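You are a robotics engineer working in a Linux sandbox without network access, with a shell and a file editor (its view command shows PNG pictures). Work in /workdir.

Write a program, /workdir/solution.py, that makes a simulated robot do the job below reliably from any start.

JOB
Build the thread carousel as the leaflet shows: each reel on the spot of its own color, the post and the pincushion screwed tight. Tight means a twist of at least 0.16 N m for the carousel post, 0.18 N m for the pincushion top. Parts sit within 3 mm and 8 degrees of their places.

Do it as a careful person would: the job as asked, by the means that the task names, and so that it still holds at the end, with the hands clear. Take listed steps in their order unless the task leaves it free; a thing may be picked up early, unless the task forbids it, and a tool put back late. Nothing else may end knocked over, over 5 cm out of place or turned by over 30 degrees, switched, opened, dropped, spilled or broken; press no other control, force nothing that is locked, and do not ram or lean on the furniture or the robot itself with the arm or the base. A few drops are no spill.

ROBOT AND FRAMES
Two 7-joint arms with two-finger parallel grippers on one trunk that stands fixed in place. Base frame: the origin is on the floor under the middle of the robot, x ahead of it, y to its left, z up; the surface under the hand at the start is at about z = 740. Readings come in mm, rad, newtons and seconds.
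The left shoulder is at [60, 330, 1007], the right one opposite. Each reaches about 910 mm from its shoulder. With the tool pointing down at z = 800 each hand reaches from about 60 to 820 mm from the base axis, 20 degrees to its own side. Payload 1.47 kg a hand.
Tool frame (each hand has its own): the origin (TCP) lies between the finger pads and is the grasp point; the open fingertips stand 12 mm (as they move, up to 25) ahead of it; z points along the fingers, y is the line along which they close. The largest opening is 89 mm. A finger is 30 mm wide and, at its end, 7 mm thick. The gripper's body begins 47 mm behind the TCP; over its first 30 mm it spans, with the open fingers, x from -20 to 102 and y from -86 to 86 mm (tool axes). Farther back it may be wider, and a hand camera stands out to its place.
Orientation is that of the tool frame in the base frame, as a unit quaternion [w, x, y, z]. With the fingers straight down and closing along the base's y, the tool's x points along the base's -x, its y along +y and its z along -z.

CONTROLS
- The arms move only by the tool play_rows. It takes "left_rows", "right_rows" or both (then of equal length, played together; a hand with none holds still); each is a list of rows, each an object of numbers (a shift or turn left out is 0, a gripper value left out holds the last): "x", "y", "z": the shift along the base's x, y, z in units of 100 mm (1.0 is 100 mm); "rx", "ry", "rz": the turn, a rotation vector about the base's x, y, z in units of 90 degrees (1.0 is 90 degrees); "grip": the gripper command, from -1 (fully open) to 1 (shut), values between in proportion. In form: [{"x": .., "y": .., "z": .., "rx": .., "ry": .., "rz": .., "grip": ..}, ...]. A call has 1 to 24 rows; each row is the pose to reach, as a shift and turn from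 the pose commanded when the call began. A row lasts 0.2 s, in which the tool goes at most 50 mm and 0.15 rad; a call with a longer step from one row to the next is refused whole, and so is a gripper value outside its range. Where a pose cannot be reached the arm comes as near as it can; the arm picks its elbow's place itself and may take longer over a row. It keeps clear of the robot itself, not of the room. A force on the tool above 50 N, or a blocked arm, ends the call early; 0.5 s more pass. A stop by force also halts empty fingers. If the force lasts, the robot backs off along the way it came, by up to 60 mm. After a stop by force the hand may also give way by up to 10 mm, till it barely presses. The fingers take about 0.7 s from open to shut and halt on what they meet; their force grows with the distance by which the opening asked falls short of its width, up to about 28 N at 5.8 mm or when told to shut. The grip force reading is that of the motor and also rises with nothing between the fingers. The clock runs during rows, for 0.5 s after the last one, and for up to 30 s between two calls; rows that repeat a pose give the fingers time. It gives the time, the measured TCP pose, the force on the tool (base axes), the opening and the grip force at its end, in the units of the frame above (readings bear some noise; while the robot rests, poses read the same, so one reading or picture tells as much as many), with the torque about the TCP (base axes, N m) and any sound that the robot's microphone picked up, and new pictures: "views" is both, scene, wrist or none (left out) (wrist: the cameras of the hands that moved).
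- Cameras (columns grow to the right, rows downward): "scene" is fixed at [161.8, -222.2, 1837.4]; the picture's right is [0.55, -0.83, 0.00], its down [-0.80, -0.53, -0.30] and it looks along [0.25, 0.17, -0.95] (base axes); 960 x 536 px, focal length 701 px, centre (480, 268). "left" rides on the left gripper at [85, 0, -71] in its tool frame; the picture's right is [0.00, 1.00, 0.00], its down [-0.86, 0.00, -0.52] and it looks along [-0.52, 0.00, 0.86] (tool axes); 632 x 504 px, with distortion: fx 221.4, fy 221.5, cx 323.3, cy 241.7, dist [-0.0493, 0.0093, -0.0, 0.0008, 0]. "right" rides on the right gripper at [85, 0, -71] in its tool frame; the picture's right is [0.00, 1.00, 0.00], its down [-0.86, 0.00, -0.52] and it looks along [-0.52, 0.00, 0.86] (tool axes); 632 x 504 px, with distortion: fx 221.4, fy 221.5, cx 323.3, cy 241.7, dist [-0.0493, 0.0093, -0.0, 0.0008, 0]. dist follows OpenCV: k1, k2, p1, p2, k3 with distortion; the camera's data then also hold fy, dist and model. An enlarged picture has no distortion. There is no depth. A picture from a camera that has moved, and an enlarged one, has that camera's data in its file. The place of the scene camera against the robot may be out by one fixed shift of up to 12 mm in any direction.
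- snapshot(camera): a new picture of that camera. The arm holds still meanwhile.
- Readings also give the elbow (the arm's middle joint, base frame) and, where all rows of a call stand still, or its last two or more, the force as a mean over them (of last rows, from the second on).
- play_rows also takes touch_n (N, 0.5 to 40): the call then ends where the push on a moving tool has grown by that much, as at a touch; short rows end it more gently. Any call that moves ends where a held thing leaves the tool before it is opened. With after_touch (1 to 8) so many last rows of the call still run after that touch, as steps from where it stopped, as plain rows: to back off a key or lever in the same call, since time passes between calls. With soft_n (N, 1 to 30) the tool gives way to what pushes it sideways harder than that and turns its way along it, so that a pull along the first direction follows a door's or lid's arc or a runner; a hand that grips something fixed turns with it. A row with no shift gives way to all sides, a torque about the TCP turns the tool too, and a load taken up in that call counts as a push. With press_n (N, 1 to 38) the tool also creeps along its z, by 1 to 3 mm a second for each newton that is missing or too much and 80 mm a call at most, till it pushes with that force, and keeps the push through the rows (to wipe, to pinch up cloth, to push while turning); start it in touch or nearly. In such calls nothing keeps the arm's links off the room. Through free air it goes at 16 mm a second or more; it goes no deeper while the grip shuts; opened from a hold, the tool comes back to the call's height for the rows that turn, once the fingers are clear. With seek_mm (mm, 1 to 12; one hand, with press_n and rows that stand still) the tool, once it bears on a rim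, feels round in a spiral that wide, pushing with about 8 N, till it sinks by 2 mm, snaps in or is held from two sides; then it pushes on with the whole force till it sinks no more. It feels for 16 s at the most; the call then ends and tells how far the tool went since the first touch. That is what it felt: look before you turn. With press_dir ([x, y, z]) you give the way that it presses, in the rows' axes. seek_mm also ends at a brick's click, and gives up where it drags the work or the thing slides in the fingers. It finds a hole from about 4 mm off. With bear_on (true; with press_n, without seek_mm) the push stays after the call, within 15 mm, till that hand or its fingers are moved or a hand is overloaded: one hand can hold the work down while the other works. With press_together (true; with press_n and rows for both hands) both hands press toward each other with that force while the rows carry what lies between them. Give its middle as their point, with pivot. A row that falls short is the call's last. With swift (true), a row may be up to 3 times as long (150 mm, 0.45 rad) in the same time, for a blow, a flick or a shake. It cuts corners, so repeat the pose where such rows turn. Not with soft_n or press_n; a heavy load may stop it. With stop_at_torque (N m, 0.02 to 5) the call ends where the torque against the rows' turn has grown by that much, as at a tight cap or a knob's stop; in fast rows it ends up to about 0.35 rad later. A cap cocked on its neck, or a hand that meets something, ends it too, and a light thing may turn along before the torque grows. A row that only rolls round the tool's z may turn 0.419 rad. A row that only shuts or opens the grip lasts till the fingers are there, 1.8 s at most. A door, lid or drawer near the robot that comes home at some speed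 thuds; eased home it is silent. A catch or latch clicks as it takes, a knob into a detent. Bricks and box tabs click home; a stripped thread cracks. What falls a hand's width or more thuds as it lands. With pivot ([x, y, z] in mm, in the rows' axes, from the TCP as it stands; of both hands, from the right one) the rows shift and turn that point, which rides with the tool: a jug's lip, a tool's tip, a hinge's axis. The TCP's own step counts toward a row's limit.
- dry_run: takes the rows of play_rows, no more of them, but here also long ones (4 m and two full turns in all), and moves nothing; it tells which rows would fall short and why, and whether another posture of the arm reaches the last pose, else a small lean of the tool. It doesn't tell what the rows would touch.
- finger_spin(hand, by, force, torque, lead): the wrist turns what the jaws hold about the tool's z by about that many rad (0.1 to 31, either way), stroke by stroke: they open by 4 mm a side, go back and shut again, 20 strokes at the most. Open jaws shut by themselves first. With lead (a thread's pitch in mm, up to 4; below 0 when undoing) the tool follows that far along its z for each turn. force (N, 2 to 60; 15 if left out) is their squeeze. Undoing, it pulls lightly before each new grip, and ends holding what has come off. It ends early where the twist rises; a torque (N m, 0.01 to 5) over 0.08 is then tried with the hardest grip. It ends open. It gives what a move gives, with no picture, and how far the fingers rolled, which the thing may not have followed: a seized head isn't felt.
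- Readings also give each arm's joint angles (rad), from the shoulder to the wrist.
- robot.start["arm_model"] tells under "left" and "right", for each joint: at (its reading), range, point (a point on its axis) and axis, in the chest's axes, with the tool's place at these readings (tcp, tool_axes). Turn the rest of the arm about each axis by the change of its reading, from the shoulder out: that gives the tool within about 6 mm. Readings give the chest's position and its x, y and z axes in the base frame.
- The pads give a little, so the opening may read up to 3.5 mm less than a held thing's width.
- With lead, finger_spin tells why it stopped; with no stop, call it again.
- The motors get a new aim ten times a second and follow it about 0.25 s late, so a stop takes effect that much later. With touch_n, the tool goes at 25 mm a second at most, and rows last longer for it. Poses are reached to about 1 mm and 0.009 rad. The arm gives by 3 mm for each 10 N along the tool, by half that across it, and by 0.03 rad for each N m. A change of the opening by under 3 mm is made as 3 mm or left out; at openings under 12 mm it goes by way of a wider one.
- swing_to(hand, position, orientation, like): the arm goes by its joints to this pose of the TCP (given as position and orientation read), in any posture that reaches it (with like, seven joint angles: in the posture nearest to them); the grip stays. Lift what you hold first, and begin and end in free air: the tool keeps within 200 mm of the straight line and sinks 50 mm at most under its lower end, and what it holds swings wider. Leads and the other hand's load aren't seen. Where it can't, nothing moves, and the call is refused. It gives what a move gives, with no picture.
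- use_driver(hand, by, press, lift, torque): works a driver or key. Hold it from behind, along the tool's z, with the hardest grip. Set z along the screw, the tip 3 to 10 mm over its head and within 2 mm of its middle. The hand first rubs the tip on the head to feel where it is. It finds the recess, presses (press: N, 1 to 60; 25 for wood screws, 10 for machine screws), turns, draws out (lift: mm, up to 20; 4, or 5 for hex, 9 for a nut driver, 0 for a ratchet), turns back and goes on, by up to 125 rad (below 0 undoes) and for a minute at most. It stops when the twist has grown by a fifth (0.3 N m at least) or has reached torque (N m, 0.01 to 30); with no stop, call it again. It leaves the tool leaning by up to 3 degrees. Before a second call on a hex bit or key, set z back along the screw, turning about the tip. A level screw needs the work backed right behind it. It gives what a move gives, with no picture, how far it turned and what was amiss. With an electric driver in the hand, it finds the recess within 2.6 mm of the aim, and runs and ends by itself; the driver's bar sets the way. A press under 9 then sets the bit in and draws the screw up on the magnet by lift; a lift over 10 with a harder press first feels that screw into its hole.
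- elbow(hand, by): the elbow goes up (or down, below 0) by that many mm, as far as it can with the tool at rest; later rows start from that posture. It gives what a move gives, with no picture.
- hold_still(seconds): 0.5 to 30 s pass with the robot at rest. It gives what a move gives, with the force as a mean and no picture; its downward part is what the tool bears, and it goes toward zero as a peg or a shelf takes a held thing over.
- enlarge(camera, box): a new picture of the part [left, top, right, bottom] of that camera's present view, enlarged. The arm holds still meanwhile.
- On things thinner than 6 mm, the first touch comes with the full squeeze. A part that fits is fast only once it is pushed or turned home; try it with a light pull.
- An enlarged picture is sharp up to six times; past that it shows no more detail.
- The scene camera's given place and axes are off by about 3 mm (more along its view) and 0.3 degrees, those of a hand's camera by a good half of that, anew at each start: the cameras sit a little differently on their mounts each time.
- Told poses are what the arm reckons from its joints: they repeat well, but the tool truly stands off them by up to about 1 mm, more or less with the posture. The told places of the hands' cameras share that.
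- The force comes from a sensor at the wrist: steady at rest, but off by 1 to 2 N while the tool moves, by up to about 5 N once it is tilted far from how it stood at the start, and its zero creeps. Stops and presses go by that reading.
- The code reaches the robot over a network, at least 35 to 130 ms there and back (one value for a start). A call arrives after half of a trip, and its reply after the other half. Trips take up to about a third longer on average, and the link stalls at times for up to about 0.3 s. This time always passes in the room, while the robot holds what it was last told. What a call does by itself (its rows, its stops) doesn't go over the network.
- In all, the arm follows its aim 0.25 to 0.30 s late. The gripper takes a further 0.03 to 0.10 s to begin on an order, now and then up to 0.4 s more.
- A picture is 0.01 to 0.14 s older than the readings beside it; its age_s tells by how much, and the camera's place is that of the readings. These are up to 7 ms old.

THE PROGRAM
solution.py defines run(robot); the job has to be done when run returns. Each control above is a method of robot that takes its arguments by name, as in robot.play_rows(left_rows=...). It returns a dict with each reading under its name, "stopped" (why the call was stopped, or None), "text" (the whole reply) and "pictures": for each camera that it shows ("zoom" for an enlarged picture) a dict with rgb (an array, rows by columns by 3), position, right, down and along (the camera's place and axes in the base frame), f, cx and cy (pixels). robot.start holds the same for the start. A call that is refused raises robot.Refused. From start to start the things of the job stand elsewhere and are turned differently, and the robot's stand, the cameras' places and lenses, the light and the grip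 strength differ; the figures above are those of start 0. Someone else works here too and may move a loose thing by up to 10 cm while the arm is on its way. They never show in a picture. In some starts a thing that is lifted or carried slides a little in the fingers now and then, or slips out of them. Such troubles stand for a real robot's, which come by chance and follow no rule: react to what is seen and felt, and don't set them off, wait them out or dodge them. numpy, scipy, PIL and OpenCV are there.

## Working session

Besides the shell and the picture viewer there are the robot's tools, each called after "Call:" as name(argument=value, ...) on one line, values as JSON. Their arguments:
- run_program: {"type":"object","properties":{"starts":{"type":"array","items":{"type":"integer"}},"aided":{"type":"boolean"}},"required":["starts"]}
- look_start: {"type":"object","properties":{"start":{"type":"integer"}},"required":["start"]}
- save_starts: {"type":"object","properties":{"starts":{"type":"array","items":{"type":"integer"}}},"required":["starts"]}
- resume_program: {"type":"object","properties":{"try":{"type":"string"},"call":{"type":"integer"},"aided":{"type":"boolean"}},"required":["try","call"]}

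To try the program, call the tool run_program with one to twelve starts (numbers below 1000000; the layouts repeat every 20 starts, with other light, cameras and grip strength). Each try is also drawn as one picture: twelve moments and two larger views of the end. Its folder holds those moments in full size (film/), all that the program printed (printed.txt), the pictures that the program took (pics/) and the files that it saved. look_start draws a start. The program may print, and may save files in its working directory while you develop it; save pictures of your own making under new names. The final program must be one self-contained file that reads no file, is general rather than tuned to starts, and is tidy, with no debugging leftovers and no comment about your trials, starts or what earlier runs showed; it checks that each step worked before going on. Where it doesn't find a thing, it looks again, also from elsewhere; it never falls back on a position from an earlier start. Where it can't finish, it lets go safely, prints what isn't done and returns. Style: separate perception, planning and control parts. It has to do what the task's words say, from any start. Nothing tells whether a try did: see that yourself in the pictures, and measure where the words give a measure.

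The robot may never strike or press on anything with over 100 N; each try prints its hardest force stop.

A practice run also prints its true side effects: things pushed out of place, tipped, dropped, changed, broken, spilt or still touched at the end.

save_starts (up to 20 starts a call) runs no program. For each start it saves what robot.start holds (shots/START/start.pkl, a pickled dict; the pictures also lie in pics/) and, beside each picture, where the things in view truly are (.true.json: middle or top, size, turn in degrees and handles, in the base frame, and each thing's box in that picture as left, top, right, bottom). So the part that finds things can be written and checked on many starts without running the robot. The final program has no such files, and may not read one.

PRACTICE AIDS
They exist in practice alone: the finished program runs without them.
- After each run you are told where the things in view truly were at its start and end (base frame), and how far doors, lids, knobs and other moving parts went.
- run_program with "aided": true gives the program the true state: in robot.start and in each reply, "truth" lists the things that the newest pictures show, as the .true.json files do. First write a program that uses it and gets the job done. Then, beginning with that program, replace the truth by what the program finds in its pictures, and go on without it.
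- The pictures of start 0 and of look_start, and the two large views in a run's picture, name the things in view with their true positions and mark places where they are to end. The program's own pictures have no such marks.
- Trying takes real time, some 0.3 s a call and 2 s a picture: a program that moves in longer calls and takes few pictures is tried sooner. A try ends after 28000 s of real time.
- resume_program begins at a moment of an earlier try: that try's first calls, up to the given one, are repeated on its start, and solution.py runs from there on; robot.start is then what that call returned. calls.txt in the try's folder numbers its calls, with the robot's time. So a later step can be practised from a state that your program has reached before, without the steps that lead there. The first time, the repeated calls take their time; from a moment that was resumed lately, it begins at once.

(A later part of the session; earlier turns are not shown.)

```bash
cd /workdir && ls && wc -l src/* && cat dev/build.sh && cat src/00_head.py src/10_geometry.py src/15_shapes.py src/20_parts.py
```

```text
__pycache__
dev
pics
runs
shots
solution.py
src
start0
tmp
   13 src/00_head.py
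   80 src/10_geometry.py
  109 src/15_shapes.py
  208 src/20_parts.py
  253 src/30_vision.py
  169 src/40_finding.py
  160 src/45_bench.py
   88 src/50_stance.py
  157 src/55_plan.py
  140 src/60_arm.py
  399 src/70_skills.py
  143 src/80_job.py
 1919 total
#!/bin/bash
# build.sh [extra files...] : dev build with hooks;  build.sh final : clean build
cd /workdir
if [ "$1" = final ]; then cat src/*.py > solution.py; else cat src/*.py "$@" dev/hooks.py > solution.py; fi
python -m py_compile solution.py && wc -l solution.py
import math
from copy import copy
from dataclasses import dataclass
from functools import cached_property, partial
from itertools import combinations

import cv2
import numpy as np
from scipy.optimize import least_squares, linear_sum_assignment
from scipy.spatial import cKDTree
from scipy.spatial.transform import Rotation


# =============================================================================
# Geometry. Poses are 4 x 4 matrices; lengths are in mm, angles in rad.
# =============================================================================

X, Y, Z = np.eye(3)
DEG = math.pi / 180


def unit(v):
    return v / np.maximum(np.linalg.norm(v, axis=-1, keepdims=True), 1e-12)


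def wrap(angle):
    return (angle + math.pi) % math.tau - math.pi


def heading(angle):
    return np.array([math.cos(angle), math.sin(angle), 0.0])


def azimuth(v):
    return math.atan2(v[1], v[0])


def rotation(vector):
    return cv2.Rodrigues(np.asarray(vector, float))[0]


def rotation_vector(matrix):
    return Rotation.from_matrix(matrix).as_rotvec()


def turn_between(a, b):
    """The smallest rotation vector that takes the direction a to the direction b."""
    axis = np.cross(a, b)
    return unit(axis) * math.atan2(np.linalg.norm(axis), np.dot(a, b))


def make_pose(position=(0, 0, 0), axes=np.eye(3)):
    pose = np.eye(4)
    pose[:3, :3], pose[:3, 3] = axes, position
    return pose


def upright(position, yaw=0.0):
    return make_pose(position, rotation(yaw * Z))


def inverse(pose):
    return make_pose(-pose[:3, :3].T @ pose[:3, 3], pose[:3, :3].T)


def transform(pose, points):
    return np.asarray(points, float) @ pose[:3, :3].T + pose[:3, 3]


def shifted(pose, shift):
    return make_pose(pose[:3, 3] + shift, pose[:3, :3])


def turned(pose, vector, centre):
    """The pose after a turn by a rotation vector about a point."""
    turn = rotation(vector)
    return make_pose(centre + turn @ (pose[:3, 3] - centre), turn @ pose[:3, :3])


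def lean(pose):
    """The angle between a pose's z axis and the vertical."""
    return math.acos(np.clip(pose[2, 2], -1, 1))


def flat_distance(a, b):
    return math.hypot(a[0] - b[0], a[1] - b[1])




def difference(start, goal):
    """The shift and the rotation vector that lead from one pose to another."""
    return goal[:3, 3] - start[:3, 3], rotation_vector(goal[:3, :3] @ start[:3, :3].T)
class Lathe:
    """A body of revolution about a line parallel to z.

    Its profile runs from the bottom to the top. A row is (radius, height, material of the face
    that leads on to the next row). Rows listed in `smooth` show no crease, only an outline.
    """

    def __init__(self, profile, smooth=(), at=(0.0, 0.0)):
        self.r, self.z = np.array([row[:2] for row in profile], float).T
        self.materials = [row[2] for row in profile[:-1]]
        self.at = np.array([at[0], at[1], 0.0])
        self.smooth = smooth
        steps = np.column_stack([np.diff(self.r), np.diff(self.z)])
        self.lengths = np.linalg.norm(steps, axis=1)
        self.normals = unit(steps[:, ::-1] * [1, -1])
        self.levels = np.linspace(self.z.min(), self.z.max(), 400)
        self.radii = np.zeros_like(self.levels)
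        for i in np.flatnonzero(steps[:, 1] > 0):
            between = np.interp(self.levels, self.z[i:i + 2], self.r[i:i + 2], left=0, right=0)
            self.radii = np.maximum(self.radii, between)

    def placed(self, pose, colour=None):
        """The same body at an upright pose, its thread in a given colour."""
        materials = [colour if material == "thread" else material for material in self.materials] + [None]
        return Lathe(list(zip(self.r, self.z + pose[2, 3], materials)), self.smooth, transform(pose, self.at))

    @staticmethod
    def _around(radius, spacing):
        count = max(6, int(math.tau * radius / spacing))
        angles = (np.arange(count) + 0.37) * math.tau / count
        return np.column_stack([np.cos(angles), np.sin(angles), np.zeros(count)])

    def _along(self, face, spacing):
        count = max(1, round(self.lengths[face] / spacing))
        share = (np.arange(count) + 0.5) / count
        return (np.interp(share, (0, 1), values[face:face + 2]) for values in (self.r, self.z))

    def _normal(self, face, outward):
        radial, axial = self.normals[np.clip(face, 0, len(self.normals) - 1)]
        return radial * outward + axial * Z

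    def faces(self, spacing):
        """Yields (material, points, normals, area of each point) for rings that cover the surface."""
        for face, material in enumerate(self.materials):
            radii, heights = self._along(face, spacing)
            for radius, height in zip(radii, heights):
                outward = self._around(radius, spacing)
                area = math.tau * radius * self.lengths[face] / (len(radii) * len(outward))
                yield material, self.at + radius * outward + height * Z, self._normal(face, outward), area

    def edges(self, eye, spacing):
        """Yields (points, tangents) along the creases and outlines that face the eye."""
        for i in np.flatnonzero(self.r > 0):
            outward = self._around(self.r[i], spacing)
            ring = self.at + self.r[i] * outward + self.z[i] * Z
            below, above = ((self._normal(face, outward) * (eye - ring)).sum(1) > 0 for face in (i - 1, i))
            seen = below != above if i in self.smooth else below | above
            yield ring[seen], np.cross(Z, outward[seen])
        offset = eye - self.at
        for face in np.flatnonzero((self.normals[:, 0] > 0.05) & (self.lengths > 0.8 * spacing)):
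            radial, axial = self.normals[face]
            cosine = (self.r[face] - axial / radial * (offset[2] - self.z[face])) / (math.hypot(*offset[:2]) + 1e-6)
            if abs(cosine) < 1:
                radii, heights = self._along(face, spacing)
                for side in (-1, 1):
                    outward = heading(azimuth(offset) + side * math.acos(cosine))
                    line = self.at + np.outer(radii, outward) + np.outer(heights, Z)
                    yield line, np.tile(radial * Z - axial * outward, (len(line), 1))

    def hides(self, points, eye, slack=0.25):
        """Which of the points lie behind this body, as seen from the eye."""
        hidden = np.zeros(len(points), bool)
        if self.levels[-1] - self.levels[0] <= 2 * slack:
            return hidden
        rays, start = unit(eye - points), points - self.at
        flat = np.maximum((rays[:, :2] ** 2).sum(1), 1e-9)
        nearest = -(start[:, :2] * rays[:, :2]).sum(1) / flat
        miss = ((start[:, :2] + nearest[:, None] * rays[:, :2]) ** 2).sum(1)
        half = np.sqrt(np.maximum(self.r.max() ** 2 - miss, 0) / flat)
        rise = np.where(np.abs(rays[:, 2]) < 1e-6, 1e-6, rays[:, 2])
        low, high = np.sort([(self.levels[0] + slack - start[:, 2]) / rise,
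                             (self.levels[-1] - slack - start[:, 2]) / rise], axis=0)
        enter = np.maximum(np.maximum(nearest - half, low), 0)
        leave = np.minimum(nearest + half, high)
        crossing = np.flatnonzero(leave > enter)
        if len(crossing):
            depth = np.linspace(enter[crossing], leave[crossing], 24).T
            path = start[crossing, None] + depth[..., None] * rays[crossing, None]
            radius = np.minimum(np.interp(path[..., 2] - slack, self.levels, self.radii),
                                np.interp(path[..., 2] + slack, self.levels, self.radii))
            hidden[crossing] = (np.hypot(path[..., 0], path[..., 1]) < radius - slack).any(1)
        return hidden


def box_distances(points, boxes):
    """Distance of each point from each axis-aligned box, given as (low corner, high corner)."""
    outside = np.maximum(boxes[:, 0] - points[:, None], points[:, None] - boxes[:, 1])
    return np.linalg.norm(np.maximum(outside, 0), axis=2) + np.minimum(outside.max(2), 0)


def boxes_hide(points, eye, boxes):
    """Which of the points lie behind any of the boxes, as seen from the eye."""
    rays = points - eye
    rays = np.where(np.abs(rays) < 1e-9, 1e-9, rays)[:, None]
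    low, high = (boxes[:, 0] - eye) / rays, (boxes[:, 1] - eye) / rays
    enter, leave = np.minimum(low, high).max(2), np.maximum(low, high).min(2)
    return ((enter < leave) & (enter < 1) & (leave > 0)).any(1)


# =============================================================================
# The kit, the leaflet's plan, and the hand
# =============================================================================

class Kind:
    """A sort of part. Its origin is the middle of its foot, its z axis points up when it is mounted.

    marks    patches by which it is first noticed: (materials, radius, height)
    grip     (width between the pads, height of the fingertips) when it is taken from above
    waist    (width, height) at which it is taken when it lies on its side
    leans    angles of its axis from the vertical at which it can rest, other than upright
    repeats  how often its looks repeat in one turn about its axis; 0 if it is round
    squeeze  the share of its width that it keeps in the grip
    """

    def __init__(self, name, solids, marks, grip=None, waist=None, leans=(), repeats=0, squeeze=1.0):
        self.name, self.solids, self.marks = name, solids, marks
        self.grip, self.waist, self.repeats, self.squeeze = grip, waist, repeats, squeeze
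        self.leans = [angle * DEG for angle in leans]
        self.radius = solids[0].r.max()
        self.height = max(solid.z.max() for solid in solids)
        self.size = math.hypot(self.radius, self.height / 2)
        self.middle = self.height / 2 * Z
        rings = [ring for solid in solids for ring in solid.faces(self.size / 6) if ring[0]]
        counts = [len(ring[1]) for ring in rings]
        self.skin_materials = np.repeat([ring[0] for ring in rings], counts)
        self.skin_points = np.vstack([ring[1] for ring in rings])
        self.skin_normals = np.vstack([ring[2] for ring in rings])
        self.skin_areas = np.repeat([ring[3] for ring in rings], counts)
        self.hull = np.vstack([ring[1] for solid in solids for ring in solid.faces(6)])

    def hides(self, points, eye):
        return np.any([solid.hides(points, eye) for solid in self.solids], axis=0)

    def resting(self, place, tip=0.0, yaw=0.0):
        """The pose with the middle over the place, resting at its height, the axis tipped toward the yaw."""
        axes = rotation(yaw * Z) @ rotation(tip * Y)
        lowest = min((solid.z * math.cos(tip) - (solid.r + np.linalg.norm(solid.at)) * math.sin(tip)).min()
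                     for solid in self.solids)
        return make_pose(place - (axes @ self.middle) * [1, 1, 0] - lowest * Z, axes)


def spool(bore, rim, core, flange, height, material, winding):
    return Lathe([(0, 0, "bore"), (bore, 0, material), (rim, 0, material), (rim, flange, material),
                  (core, flange, winding), (core, height - flange, material), (rim, height - flange, material),
                  (rim, height, material), (bore, height, "bore"), (0, height)], smooth=(3, 5))


def peg(radius, foot, shoulder, tip, top, material, at=(0, 0)):
    return Lathe([(radius, foot, material), (radius, shoulder, material), (tip, top, material), (0, top)], (1,), at)


TABLE_LEVEL = 740.0
COLOURS = ("teal", "blue", "purple", "pink", "red", "orange", "yellow", "green")
BASE_TOP, STUD_TOP, BASE_PEG_TOP, SPOT_RADIUS = 24.0, 38.0, 60.0, 21.4
TIER_TOP, TIER_PEG_TOP, POST_SHOULDER = 7.0, 21.0, 85.0
PITCH, POST_THREAD, TOP_THREAD = 1.25, 27.5, 19.2
SPOTS = [74.0 * heading(k * math.tau / 8) + BASE_TOP * Z for k in range(8)]
TIER_PEGS = [45.0 * heading(k * math.tau / 6) + TIER_TOP * Z for k in range(6)]

BASE = Kind("base",
            [Lathe([(0, 0, None), (100.5, 0, "wood"), (102.5, 2, "wood"), (102.5, 22, "wood"),
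                    (100.7, BASE_TOP, "wood"), (51, BASE_TOP, "wood"), (0, BASE_TOP)], smooth=(1, 2, 3, 4, 5)),
             peg(3.75, BASE_TOP, 37, 3, STUD_TOP, None)]
            + [peg(3, BASE_TOP, 57, 1.5, BASE_PEG_TOP, None, spot) for spot in SPOTS]
            + [Lathe([(SPOT_RADIUS, BASE_TOP, None), (0, BASE_TOP)], at=spot) for spot in SPOTS],
            marks=[(("wood",) + COLOURS, 95, BASE_TOP)], repeats=8)
POST = Kind("post",
            [Lathe([(0, 0, "bore"), (4.5, 0, "wood"), (18.2, 0, "wood"), (18.9, 0.8, "wood"), (18.9, 15.5, "wood"),
                    (18.1, 16.2, "wood"), (14.7, 16.2, "wood"), (14.7, 21, "wood"), (10.9, 27.7, "wood"),
                    (13.3, 49.6, "wood"), (11, 73.2, "wood"), (14.9, 78, "wood"), (14.9, POST_SHOULDER, "wood"),
                    (4, POST_SHOULDER, None), (4, 147, "steel"), (4, 157.2, "steel"), (3, 159, "steel"), (0, 159)],
                   smooth=(2, 5, 6, 7, 8, 9, 10, 15))],
            marks=[(("wood",), 16, 25)], grip=(8, 118), waist=(26.6, 50), leans=(93.4,))
REEL = Kind("reel", [spool(3.55, 16, 15, 4, 46, "beech", "thread")],
            marks=[(("beech",), 14, 46), (COLOURS, 12, 25)], grip=(32, 22), waist=(32, 33), leans=(90,))
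TIER = Kind("upper tier",
            [Lathe([(0, 0, "bore"), (4.5, 0, "wood"), (60, 0, "wood"), (60, 6.2, "wood"), (59.2, TIER_TOP, "wood"),
                    (15, TIER_TOP, "wood"), (15, 21.3, "wood"), (14.3, 22, "wood"), (4.9, 22, "bore"), (0, 22)],
                   smooth=(4, 7))]
            + [peg(2.4, TIER_TOP, 18.5, 1.1, TIER_PEG_TOP, None, place) for place in TIER_PEGS],
            marks=[(("wood",), 55, TIER_TOP)], grip=(30, 9.5), repeats=6)
BLACK_BOBBIN, WHITE_BOBBIN = (Kind(f"{shade} bobbin", [spool(2.95, 10.5, 9.5, 1, 12, shade, shade)],
                                   marks=[((shade,), 9, 12), (("bore",), 3, 12)], grip=(21, 2), waist=(21, 6), leans=(90,))
                              for shade in ("black", "white"))
THIMBLE = Kind("thimble",
               [Lathe([(0, 0, None), (9.7, 0, "brass"), (9.7, 2, "brass"), (9, 3.3, "brass"), (8, 19, "brass"),
                       (5, 22, "brass"), (0, 22)], smooth=(2, 3, 5))],
               marks=[(("brass",), 7, 14)], grip=(18, 5), waist=(18, 11), leans=(95.5,))
RIBBON = Kind("ribbon roll", [spool(4.5, 25.7, 24.7, 2, 20, "white", "ribbon")],
              marks=[(("bore",), 4.5, 20), (("ribbon",), 10, 20)], grip=(52, 9), waist=(52, 10),
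              leans=(90,), squeeze=0.96)
TAPE = Kind("tape measure",
            [Lathe([(0, 0, "bore"), (4.55, 0, "yellow"), (23.3, 0, "yellow"), (24, 0.8, "yellow"), (24, 19.2, "yellow"),
                    (23.3, 20, "yellow"), (4.9, 20, "bore"), (0, 20)], smooth=(2, 4))],
            marks=[(("yellow",), 21, 20)], grip=(48, 5), waist=(48, 10), leans=(90,))
PINCUSHION = Kind("pincushion",
                  [Lathe([(0, 0, "wood"), (15.6, 0, "wood"), (15.6, 16, "red"), (25.1, 23.1, "red"), (26.8, 33.9, "red"),
                          (21, 45.3, "red"), (10.3, 49, None), (0, 49)], smooth=(2, 3, 4, 5, 6))],
                  marks=[(("red",), 22, 36)], grip=(53.6, 22), waist=(53.6, 32), leans=(68,))
KIT = {BASE: 1, TIER: 1, POST: 1, PINCUSHION: 1, TAPE: 1, RIBBON: 1, REEL: 8, THIMBLE: 2, BLACK_BOBBIN: 2,
       WHITE_BOBBIN: 2}


class Thing:
    """One part and where it is: in the room, or on the part that carries it."""

    def __init__(self, kind, pose, colour=None, carrier=None):
        self.kind, self.local, self.colour, self.carrier = kind, pose, colour, carrier

    def __str__(self):
        return f"{self.colour} {self.kind.name}" if self.colour else self.kind.name

    @property
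    def pose(self):
        return self.carrier.pose @ self.local if self.carrier else self.local

    @pose.setter
    def pose(self, pose):
        self.local = inverse(self.carrier.pose) @ pose if self.carrier else pose

    @property
    def middle(self):
        return transform(self.pose, self.kind.middle)

    @property
    def top(self):
        return self.hull()[:, 2].max()

    @property
    def standing(self):
        return lean(self.pose) < 25 * DEG

    def hull(self):
        return transform(self.pose, self.kind.hull)

    def rests_on(self, other):
        return self.carrier is other or isinstance(self.carrier, Thing) and self.carrier.rests_on(other)

    def covers(self, points):
        """Which of the points lie in or close to the cylinder that holds it."""
        local = transform(inverse(self.pose), points) - self.kind.middle
        return ((np.hypot(local[..., 0], local[..., 1]) < self.kind.radius + 5)
                & (np.abs(local[..., 2]) < self.kind.height / 2 + (25 if self.standing else 5)))

    def hides(self, points, eye):
        into = inverse(self.pose)
        return self.kind.hides(transform(into, points), transform(into, eye))


@dataclass
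class Step:
    """A step of the leaflet: the part, where it sits on its carrier, and how far the peg or rod reaches above that."""
    kind: Kind
    carrier: Kind
    place: np.ndarray
    depth: float
    colour: str = None
    twist: float = 0.0
    part: Thing = None
    done: bool = False

    @property
    def skew(self):
        """How far the mounted part is turned from its place."""
        return azimuth((inverse(self.place) @ self.part.local)[:3, 0])

    def __str__(self):
        return f"{self.colour} {self.kind.name}" if self.colour else self.kind.name


def leaflet_steps(spot_colours):
    """The steps in the leaflet's order. The tier's pegs are counted anticlockwise from the teal spot's side."""
    teal = rotation(azimuth(SPOTS[spot_colours.index("teal")]) * Z)
    on_tier = ((BLACK_BOBBIN, 2), (BLACK_BOBBIN, 5), (WHITE_BOBBIN, 1), (WHITE_BOBBIN, 4), (THIMBLE, 0), (THIMBLE, 3))
    stack = POST_SHOULDER + np.cumsum([0, TIER.height, RIBBON.height, TAPE.height])
    tier, ribbon, tape, top = (Step(kind, POST, upright(height * Z), POST.height - height)
                               for kind, height in zip((TIER, RIBBON, TAPE, PINCUSHION), stack))
    top.twist = 0.18
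    return ([Step(POST, BASE, make_pose(BASE_TOP * Z, teal), STUD_TOP - BASE_TOP, twist=0.16)]
            + [Step(REEL, BASE, upright(SPOTS[spot_colours.index(colour)]), BASE_PEG_TOP - BASE_TOP, colour)
               for colour in ("blue", "teal", "green", "yellow", "orange", "red", "pink", "purple")]
            + [tier] + [Step(kind, TIER, upright(TIER_PEGS[peg]), TIER_PEG_TOP - TIER_TOP) for kind, peg in on_tier]
            + [ribbon, tape, top])


FULL_GAP = 88.8
TOOL_DOWN = np.diag([-1.0, 1.0, -1.0])
HAND_BODY = [((-27, -53, -100), (27, 53, -46)), ((-38, -50, -185), (38, 50, -100)),
             ((-61, -18, -122), (-30, 18, -80)), ((-55, -55, -300), (55, 55, -185))]
HAND_CAMERA = [((74, -24, -103), (113, 24, -60)), ((35, -10, -130), (85, 10, -86))]


def fingertip(gap):
    """How far the fingertips stand ahead of the TCP: they swing on 55 mm links."""
    return math.sqrt(55 ** 2 - (gap / 2 - 8.9) ** 2) - 30


def hand_boxes(gap, camera=True):
    """The hand as boxes in the tool frame."""
    tip, boxes = fingertip(gap), []
    for half_width, inner, outer, front, back in ((15, 0, 7, 0, 45), (9, 7, 14, 11, 45), (15, 0, 23, 38, 62),
                                                  (7, 0, 36, 52, 72), (7, 0, 50, 66, 100)):
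        boxes += [((-half_width, gap / 2 + inner, tip - back), (half_width, gap / 2 + outer, tip - front)),
                  ((-half_width, -gap / 2 - outer, tip - back), (half_width, -gap / 2 - inner, tip - front))]
    return np.array(boxes + HAND_BODY + (HAND_CAMERA if camera else []), float)
```

```bash
cd /workdir && cat src/30_vision.py src/40_finding.py
```

```text
# =============================================================================
# Perception: pictures, and the fitting of known shapes to them
# =============================================================================

# Colours relative to the table's: (red less green, green less blue, each over the sum of the three;
# their spreads; least and greatest brightness).
MATERIALS = {
    "table": (0.0, 0.0, 0.015, 0.015, 0.65, 1.5),
    "wood": (0.15, 0.04, 0.035, 0.025, 0.3, 0.8),
    "beech": (0.06, 0.09, 0.02, 0.025, 0.6, 1.3),
    "brass": (0.02, 0.06, 0.018, 0.022, 0.45, 1.1),
    "steel": (0.0, -0.005, 0.03, 0.03, 0.15, 1.5),
    "black": (0.0, -0.01, 0.025, 0.025, 0.0, 0.42),
    "white": (-0.007, -0.012, 0.015, 0.015, 1.05, 3.0),
    "ribbon": (0.11, -0.04, 0.035, 0.025, 0.4, 0.9),
    "bore": (0.05, 0.05, 0.3, 0.3, 0.0, 0.6),
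    "teal": (-0.13, -0.01, 0.04, 0.03, 0.25, 0.75),
    "blue": (-0.05, -0.15, 0.03, 0.04, 0.25, 0.8),
    "purple": (0.07, -0.14, 0.03, 0.04, 0.25, 0.75),
    "pink": (0.14, -0.05, 0.035, 0.025, 0.5, 1.2),
    "red": (0.29, 0.01, 0.06, 0.025, 0.22, 0.7),
    "orange": (0.20, 0.11, 0.04, 0.03, 0.35, 0.9),
    "yellow": (0.07, 0.21, 0.025, 0.05, 0.35, 1.0),
    "green": (-0.10, 0.11, 0.035, 0.035, 0.2, 0.7),
}


def colour_features(colours):
    total = colours.sum(-1)
    return ((colours[..., 0] - colours[..., 1]) / (total + 0.05),
            (colours[..., 1] - colours[..., 2]) / (total + 0.05), total / 3)


def colour_misfit(features, material):
    """Squared distance, in spreads, of colours from a material."""
    if material == "thread":
        return np.min([colour_misfit(features, colour) for colour in COLOURS], axis=0)
    redness, yellowness, brightness = features
    red, yellow, red_spread, yellow_spread, least, greatest = MATERIALS[material]
    beyond = np.maximum(np.maximum(least - brightness, brightness - greatest), 0)
    return ((redness - red) / red_spread) ** 2 + ((yellowness - yellow) / yellow_spread) ** 2 + (beyond / 0.08) ** 2


def sample(image, pixels):
    """Bilinear samples of an image at an array of (column, row) pairs."""
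    grid = np.atleast_2d(pixels).astype(np.float32)
    grid = grid[None] if grid.ndim == 2 else grid
    found = cv2.remap(image, grid[..., 0], grid[..., 1], cv2.INTER_LINEAR, borderMode=cv2.BORDER_REPLICATE)
    return found.reshape(pixels.shape[:-1] + image.shape[2:])


class Camera:
    """What has been learnt of a hand's camera: how it truly sits, and how it renders the table's colour."""

    def __init__(self):
        self.correction = np.eye(4)
        self.table_colour = np.full(3, 150.0)


class View:
    """An enlarged picture from a hand's camera, which is free of distortion."""

    def __init__(self, picture, camera, tool, gap):
        self.camera, self.tool, self.gap = camera, tool, gap
        self.told = camera_pose(picture)
        self.rgb = np.asarray(picture["rgb"], np.uint8)
        self.focal = picture["f"]
        self.centre = np.array([picture["cx"], picture["cy"]]) - 0.5
        self.aspect, self._directions = np.ones(2), {}

    @property
    def pose(self):
        return self.told @ self.camera.correction

    @property
    def eye(self):
        return self.pose[:3, 3]

    @cached_property
    def image(self):
        """The colours relative to the table's, freed of broad light and shade."""
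        image = cv2.GaussianBlur(self.rgb.astype(np.float32), (0, 0), 1.0) / self.camera.table_colour.astype(np.float32)
        features = colour_features(image[4::8, 4::8])
        bare = (colour_misfit(features, "table") < 4).astype(np.float32)
        spread = 40 * self.focal / (self.eye[2] - TABLE_LEVEL) / 8
        light, share = (cv2.GaussianBlur(layer, (0, 0), spread, borderType=cv2.BORDER_CONSTANT)
                        for layer in (bare * features[2], bare))
        return image / cv2.resize((light + 0.03) / (share + 0.03), image.shape[1::-1])[..., None]

    def project(self, points):
        local = transform(inverse(self.pose), points)
        return local[..., :2] / np.maximum(local[..., 2:], 1e-3) * self.focal * self.aspect + self.centre

    def squeezed(self, factor):
        """The same view, for fitting a part that the fingers have squeezed to that share of its width."""
        view = copy(self)
        view.aspect = np.array([factor, 1.0])
        return view

    def rays(self, pixels):
        flat = (pixels - self.centre) / self.focal
        return unit(np.column_stack([flat, np.ones(len(flat))])) @ self.pose[:3, :3].T

    def scale(self, point):
        """Pixels to the mm at a point."""
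        return self.focal / max(transform(inverse(self.pose), point)[2], 1.0)

    def frames(self, points):
        pixels = self.project(points)
        return ((pixels > 4) & (pixels < np.array(self.rgb.shape[1::-1]) - 5)).all(-1)

    def shows(self, points, others=()):
        """Which of the points lie in the picture, hidden neither by the hand nor by the other things."""
        into = inverse(self.tool)
        boxes = hand_boxes(self.gap, camera=False)
        boxes[:, 0, ::2] -= 1
        boxes[:, 1, ::2] += 1
        shown = self.frames(points) & ~boxes_hide(transform(into, points), transform(into, self.eye), boxes)
        for other in others:
            shown &= ~other.hides(points, self.eye)
        return shown

    def edge_directions(self, blur):
        """For each pixel the doubled angle of its gradient, as a vector whose length is 1 on a clear edge."""
        blur = 2 ** (round(2 * math.log2(max(blur, 1.0))) / 2)
        if blur not in self._directions:
            soft = cv2.GaussianBlur(np.log(self.image + 0.2), (0, 0), blur)
            down, across = np.gradient(soft, axis=(0, 1))
            xx, yy, xy = (across * across).sum(2), (down * down).sum(2), (across * down).sum(2)
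            self._directions[blur] = np.dstack([xx - yy, 2 * xy]) / (xx + yy + (0.05 / blur) ** 2)[..., None]
        return self._directions[blur]

    def nearest_edges(self, pixels, normals, reach):
        """How far along each normal the likeliest edge lies, in pixels, and its contrast."""
        steps = np.arange(-reach - 1, reach + 1.01, 0.5)
        colours = sample(self.image, pixels[:, None] + steps[:, None] * normals[:, None])
        slope = np.linalg.norm(colours[:, 2:] - colours[:, :-2], axis=2)
        before, here, after = slope[:, :-2], slope[:, 1:-1], slope[:, 2:]
        merit = np.where((here > before) & (here >= after), here * np.exp(-0.5 * (steps[2:-2] / (0.6 * reach)) ** 2), 0)
        best = np.arange(len(pixels)), merit.argmax(1)
        bend = np.minimum(before[best] - 2 * here[best] + after[best], -1e-9)
        offsets = steps[2:-2][best[1]] + np.clip(0.25 * (before[best] - after[best]) / bend, -0.25, 0.25)
        return offsets, np.where(merit[best] > 0, here[best] / (colours[:, 2:-2][best].mean(1) + 0.2), 0)


def camera_pose(picture):
    left, _, right = np.linalg.svd(np.column_stack([picture["right"], picture["down"], picture["along"]]))
    return make_pose(picture["position"], left @ right)


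def outline(view, kind, pose, others, spacing):
    """The points of a part's edges that a view shows, with their pixels and their normals in the picture."""
    eye = transform(inverse(pose), view.eye)
    pieces = [piece for solid in kind.solids for piece in solid.edges(eye, spacing)]
    points, tangents = (np.vstack(column) for column in zip(*pieces))
    shown = ~kind.hides(points, eye)
    points, tangents = transform(pose, points[shown]), tangents[shown] @ pose[:3, :3].T
    shown = view.shows(points, others)
    points, tangents = points[shown], tangents[shown]
    pixels = view.project(points)
    along = unit(view.project(points + 0.01 * tangents) - pixels)
    return points, pixels, along[:, ::-1] * [1, -1]


def skin(view, kind, pose, others=()):
    """The points of a part's surface that a view shows, with their materials and their areas in the picture."""
    eye = transform(inverse(pose), view.eye)
    facing = (kind.skin_normals * unit(eye - kind.skin_points)).sum(1)
    points = transform(pose, kind.skin_points)
    shown = (facing > 0.15) & ~kind.hides(kind.skin_points, eye) & view.shows(points, others)
    return points[shown], kind.skin_materials[shown], (facing * kind.skin_areas)[shown]


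def colour_match(view, points, materials, areas):
    """The share of a surface that has its proper colours. The points may come for several poses at once."""
    if not len(materials):
        return np.zeros(points.shape[:-2])
    colours = sample(view.image, view.project(points))
    match = np.zeros(points.shape[:-1])
    for material in set(materials):
        chosen = materials == material
        match[..., chosen] = 1 / (1 + (colour_misfit(colour_features(colours[..., chosen, :]), material) / 4) ** 2)
    return match @ areas / areas.sum()


def search(view, kind, poses, shifts, step, others=()):
    """The pose and shift, of those given, at which edges and colours agree best; and how well they do."""
    best, best_merit = poses[0], -math.inf
    for pose in poses:
        points, _, normals = outline(view, kind, pose, others, max(kind.size / 9, 2 * step))
        if len(points) < 12:
            continue
        field_ = view.edge_directions(0.6 * step * view.scale(transform(pose, kind.middle)))
        doubled = np.column_stack([normals[:, 0] ** 2 - normals[:, 1] ** 2, 2 * normals[:, 0] * normals[:, 1]])
        merits = (sample(field_, view.project(points + shifts[:, None])) * doubled).sum(2).mean(1)
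        leaders = np.argsort(-merits)[:40]
        points, materials, areas = skin(view, kind, pose, others)
        merits = merits[leaders] + 0.5 * colour_match(view, points + shifts[leaders, None], materials, areas)
        if merits.max() > best_merit:
            best, best_merit = shifted(pose, shifts[leaders[merits.argmax()]]), merits.max()
    return best, best_merit


def grid(reach, step, first=X, second=Y):
    ticks = np.arange(-round(reach / step), round(reach / step) + 1) * step
    return (ticks[:, None, None] * first + ticks[:, None] * second).reshape(-1, 3)


@dataclass
class Fit:
    """A part's pose as fitted to a view; the shares of its edges and of its colours that were found."""
    pose: np.ndarray
    edges: float = 0.0
    colours: float = 0.0

    @property
    def quality(self):
        return self.edges * math.sqrt(self.colours)


def refine(view, kind, pose, spreads, slack, others=(), axes=np.eye(3)):
    """Moves a pose, which may be off by `slack`, onto the edges in a view.

    `spreads` tell how far it may shift along the given axes and turn about them.
    """
    scale = view.scale(transform(pose, kind.middle))
    spacing = max(kind.size / 22, 4 / scale)
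    stiffness, moved = np.diag(1 / np.square(spreads)), np.zeros(6)
    for reach in np.geomspace(max(slack * scale, 3.0), 2.5, 5):
        points, pixels, normals = outline(view, kind, pose, others, spacing)
        if len(points) < 12:
            return Fit(pose)
        offsets, contrast = view.nearest_edges(pixels, normals, reach)
        middle = transform(pose, kind.middle)
        pulls = np.column_stack([((view.project(points + 0.01 * axis) - pixels) * normals).sum(1) * 100
                                 for axis in axes.T])
        jacobian = np.hstack([pulls, np.cross((points - middle) @ axes, pulls)])
        trust, change = 0.3 * np.clip(contrast / 0.08 - 0.15, 0, 1), np.zeros(6)
        for _ in range(6):
            weights = trust / (1 + ((offsets - jacobian @ change) / (0.35 * reach)) ** 2) ** 2
            change = np.linalg.solve(jacobian.T @ (jacobian * weights[:, None]) + stiffness,
                                     jacobian.T @ (weights * offsets) - stiffness @ moved)
        moved += change
        pose = shifted(turned(pose, axes @ change[3:], middle), axes @ change[:3])
    _, pixels, normals = outline(view, kind, pose, others, spacing)
    if len(pixels) < 12:
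        return Fit(pose)
    tolerance = max(0.9, 0.25 * scale)
    offsets, contrast = view.nearest_edges(pixels, normals, 3 * tolerance)
    found = (np.abs(offsets) < tolerance) * np.clip(contrast / 0.03 - 0.5, 0, 1)
    return Fit(pose, found.mean(), float(colour_match(view, *skin(view, kind, pose, others))))




# =============================================================================
# Perception: finding the leaflet and the parts
# =============================================================================

CELL = 15.0
TABLE_CELLS = np.array([(x, y, 0) for x in np.arange(165, 850, CELL) for y in np.arange(-720, 721, CELL)])
GOOD_FIT, SURE_FIT = 0.35, 0.6


def table_colour(views, level):
    cells = TABLE_CELLS[(np.abs(TABLE_CELLS[:, :2] - (430, 0)) < (180, 620)).all(1)] + level * Z
    return np.median(np.vstack([sample(view.rgb, view.project(cells))[view.frames(cells)] for view in views]), axis=0)


def triangulate(first, second):
    """The places of the features that two views share."""
    (keys, looks), (other_keys, other_looks) = (
        cv2.SIFT_create(1500).detectAndCompute(cv2.cvtColor(view.rgb, cv2.COLOR_RGB2GRAY), None) for view in (first, second))
    if min(len(keys), len(other_keys)) < 10:
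        return np.zeros((0, 3))
    matches = [best for best, next_best in cv2.BFMatcher().knnMatch(looks, other_looks, k=2)
               if best.distance < 0.8 * next_best.distance]
    rays = first.rays(np.reshape([keys[match.queryIdx].pt for match in matches], (-1, 2)))
    other_rays = second.rays(np.reshape([other_keys[match.trainIdx].pt for match in matches], (-1, 2)))
    normals, baseline = np.cross(rays, other_rays), second.eye - first.eye
    depths = (np.cross(baseline, other_rays) * normals).sum(1) / ((normals ** 2).sum(1) + 1e-12)
    return (first.eye + depths[:, None] * rays)[(np.abs(unit(normals) @ baseline) < 2) & (depths > 80) & (depths < 700)]


class Leaflet:
    """The leaflet on its stand: a leaning sheet whose x axis runs along its foot and whose y axis runs up it."""

    WIDTH, HEIGHT, BLANK_BORDER = 425.0, 320.0, 15.0

    def __init__(self, points, level):
        centre = points.mean(0)
        normal = np.linalg.svd(points - centre, full_matrices=False)[2][2]
        normal *= np.sign(normal[2])
        across = unit(np.cross(Z, normal))
        up = np.cross(normal, across)
        left, right = np.percentile((points - centre) @ across, (1, 99))
        seen = (right - left) / 2 + self.BLANK_BORDER
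        half = max(seen, self.WIDTH - seen)
        foot = centre + across * (left + right) / 2 + up * (level - centre[2]) / up[2]
        self.pose = make_pose(foot, np.column_stack([across, up, normal]))
        self.box = np.array([[(-seen, 0, -6), (seen, self.HEIGHT, -2)]])
        sheet = np.meshgrid(np.linspace(-half, half, 48), np.linspace(0, self.HEIGHT, 40), [0.0])
        self.points = transform(self.pose, np.stack(sheet, -1).reshape(-1, 3))

    @classmethod
    def find(cls, views, level):
        """The leaflet as the largest leaning plane of printed features, or None."""
        pairs = [pair for pair in combinations(views, 2)
                 if 30 < np.linalg.norm(pair[0].eye - pair[1].eye) < 130 and pair[0].camera is pair[1].camera]
        points = np.vstack([triangulate(*pair) for pair in pairs] + [np.zeros((0, 3))])
        points = points[(points[:, 2] > level + 8) & (points[:, 2] < level + cls.HEIGHT)]
        best = points[:0]
        for trio in np.random.default_rng(0).choice(points, (400, 3)) if len(points) else ():
            normal = unit(np.cross(trio[1] - trio[0], trio[2] - trio[0]))
            near = points[np.abs((points - trio[0]) @ normal) < 7]
            if 0.25 < abs(normal[2]) < 0.75 and len(near) > len(best):
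                best = near
        return cls(best, level) if len(best) >= 25 else None

    def hull(self):
        return self.points

    def covers(self, points):
        """Which of the points lie behind the sheet."""
        local = transform(inverse(self.pose), points)
        return (np.abs(local[..., 0]) < self.box[0, 1, 0]) & (local[..., 2] < 0)

    def hides(self, points, eye):
        into = inverse(self.pose)
        return boxes_hide(transform(into, points), transform(into, eye), self.box)


def likely_places(view, mark, level, others, count):
    """The places on the table above which a view shows the clearest patches of a mark."""
    materials, radius, height = mark
    coarse = TABLE_CELLS[view.frames(TABLE_CELLS + (level + height) * Z)]
    if not len(coarse):
        return []
    step = radius / 3
    ticks = [np.arange(low - CELL, high + CELL, step) for low, high in zip(coarse.min(0)[:2], coarse.max(0)[:2])]
    cells = np.stack(np.meshgrid(*ticks, [level + height], indexing="ij"), -1)[:, :, 0]
    features = colour_features(sample(view.image, view.project(cells)))
    misfit = np.min([colour_misfit(features, material) for material in materials], axis=0)
    likeness = 1 / (1 + (misfit / 4) ** 2)
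    if materials != ("bore",):
        likeness *= view.frames(cells)
    response = cv2.GaussianBlur(likeness, (0, 0), 1.5) - cv2.GaussianBlur(likeness, (0, 0), 4.0)
    peaks = (response == cv2.dilate(response, np.ones((5, 5)))) & (response > 0.1)
    patches = cells[peaks][np.argsort(-response[peaks])]
    free = view.shows(patches, others)
    for other in others:
        free &= ~other.covers(patches)
    return list(patches[free][:count] - height * Z)


def bare_around(view, thing, level, others):
    """The share of the ring around a thing in which a view shows the bare table."""
    ring = [thing.middle * [1, 1, 0] + level * Z + (thing.kind.size + 8) * heading(angle)
            for angle in np.arange(0, math.tau, 0.15)]
    ring = np.array(ring)[view.shows(np.array(ring), others + [thing])]
    if not len(ring):
        return 0.0
    return (colour_misfit(colour_features(sample(view.image, view.project(ring))), "table") < 9).mean()


def fit_on_table(view, kind, place, others, tip=0.0, reach=12.0):
    """The best fit of a part that rests near a place on the table, upright or tipped over."""
    step = max(1.0, kind.size / 25)
    if tip:
        yaws, spreads = np.arange(0, math.tau, 2.5 * step / kind.size), (6, 6, 1.5, 0.01, 0.01, 0.2)
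    else:
        yaws = np.arange(0, math.tau / kind.repeats, 1.5 * step / kind.size) if kind.repeats else [0.0]
        spreads = (6, 6, 1.5, 0.003, 0.003, 0.1)
    pose, _ = search(view, kind, [kind.resting(place, tip, yaw) for yaw in yaws], grid(reach, step), step, others)
    return refine(view, kind, pose, spreads, 2 * step, others)


def find_parts(views, kind, count, level, others, tips):
    """Up to so many parts of a kind on the table, the surest first. The others are what is already known."""
    found = []
    for view in views:
        sure = [thing for quality, thing in found if quality > SURE_FIT]
        for place in sum((likely_places(view, mark, level, others + sure, count + 1) for mark in kind.marks), []):
            for tip in tips:
                fit = fit_on_table(view, kind, place, others, tip, 0.15 * kind.height + 10 if tip else 0.2 * kind.radius + 8)
                thing = Thing(kind, fit.pose)
                in_view, bare = view.shows(thing.hull(), others).mean(), bare_around(view, thing, level, others)
                found.append((fit.quality * math.sqrt(in_view) * min(bare / 0.6, 1), thing))
    parts = []
    for quality, thing in sorted(found, key=lambda entry: -entry[0]):
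        thing.quality = quality
        if quality > GOOD_FIT and not any(other.covers(thing.middle) for other in parts + others):
            parts.append(thing)
    return parts[:count]


def median_colour(samples):
    return colour_features(np.median(np.vstack(samples), axis=0))


def name_colours(colours, names):
    """Gives each of the colours a name of its own."""
    misfits = np.array([[colour_misfit(colour, name) for name in names] for colour in colours])
    return [names[column] for column in linear_sum_assignment(np.sqrt(misfits))[1]]


def thread_colour(views, reel, others):
    """The colour of a reel's thread, or None if the views show too little of it."""
    samples = []
    for view in views:
        points, materials, areas = skin(view, REEL, reel.pose, others)
        if areas[materials == "thread"].sum() > 120:
            samples.append(sample(view.image, view.project(points[materials == "thread"])))
    return median_colour(samples) if samples else None


def spot_colours(views, base):
    colours = []
    for spot in SPOTS:
        ring = transform(base.pose, [spot + 13 * heading(angle) for angle in np.arange(0, math.tau, 0.3)])
        colours.append(median_colour([sample(view.image, view.project(ring))[view.shows(ring)] for view in views]))
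    return name_colours(colours, COLOURS)
```

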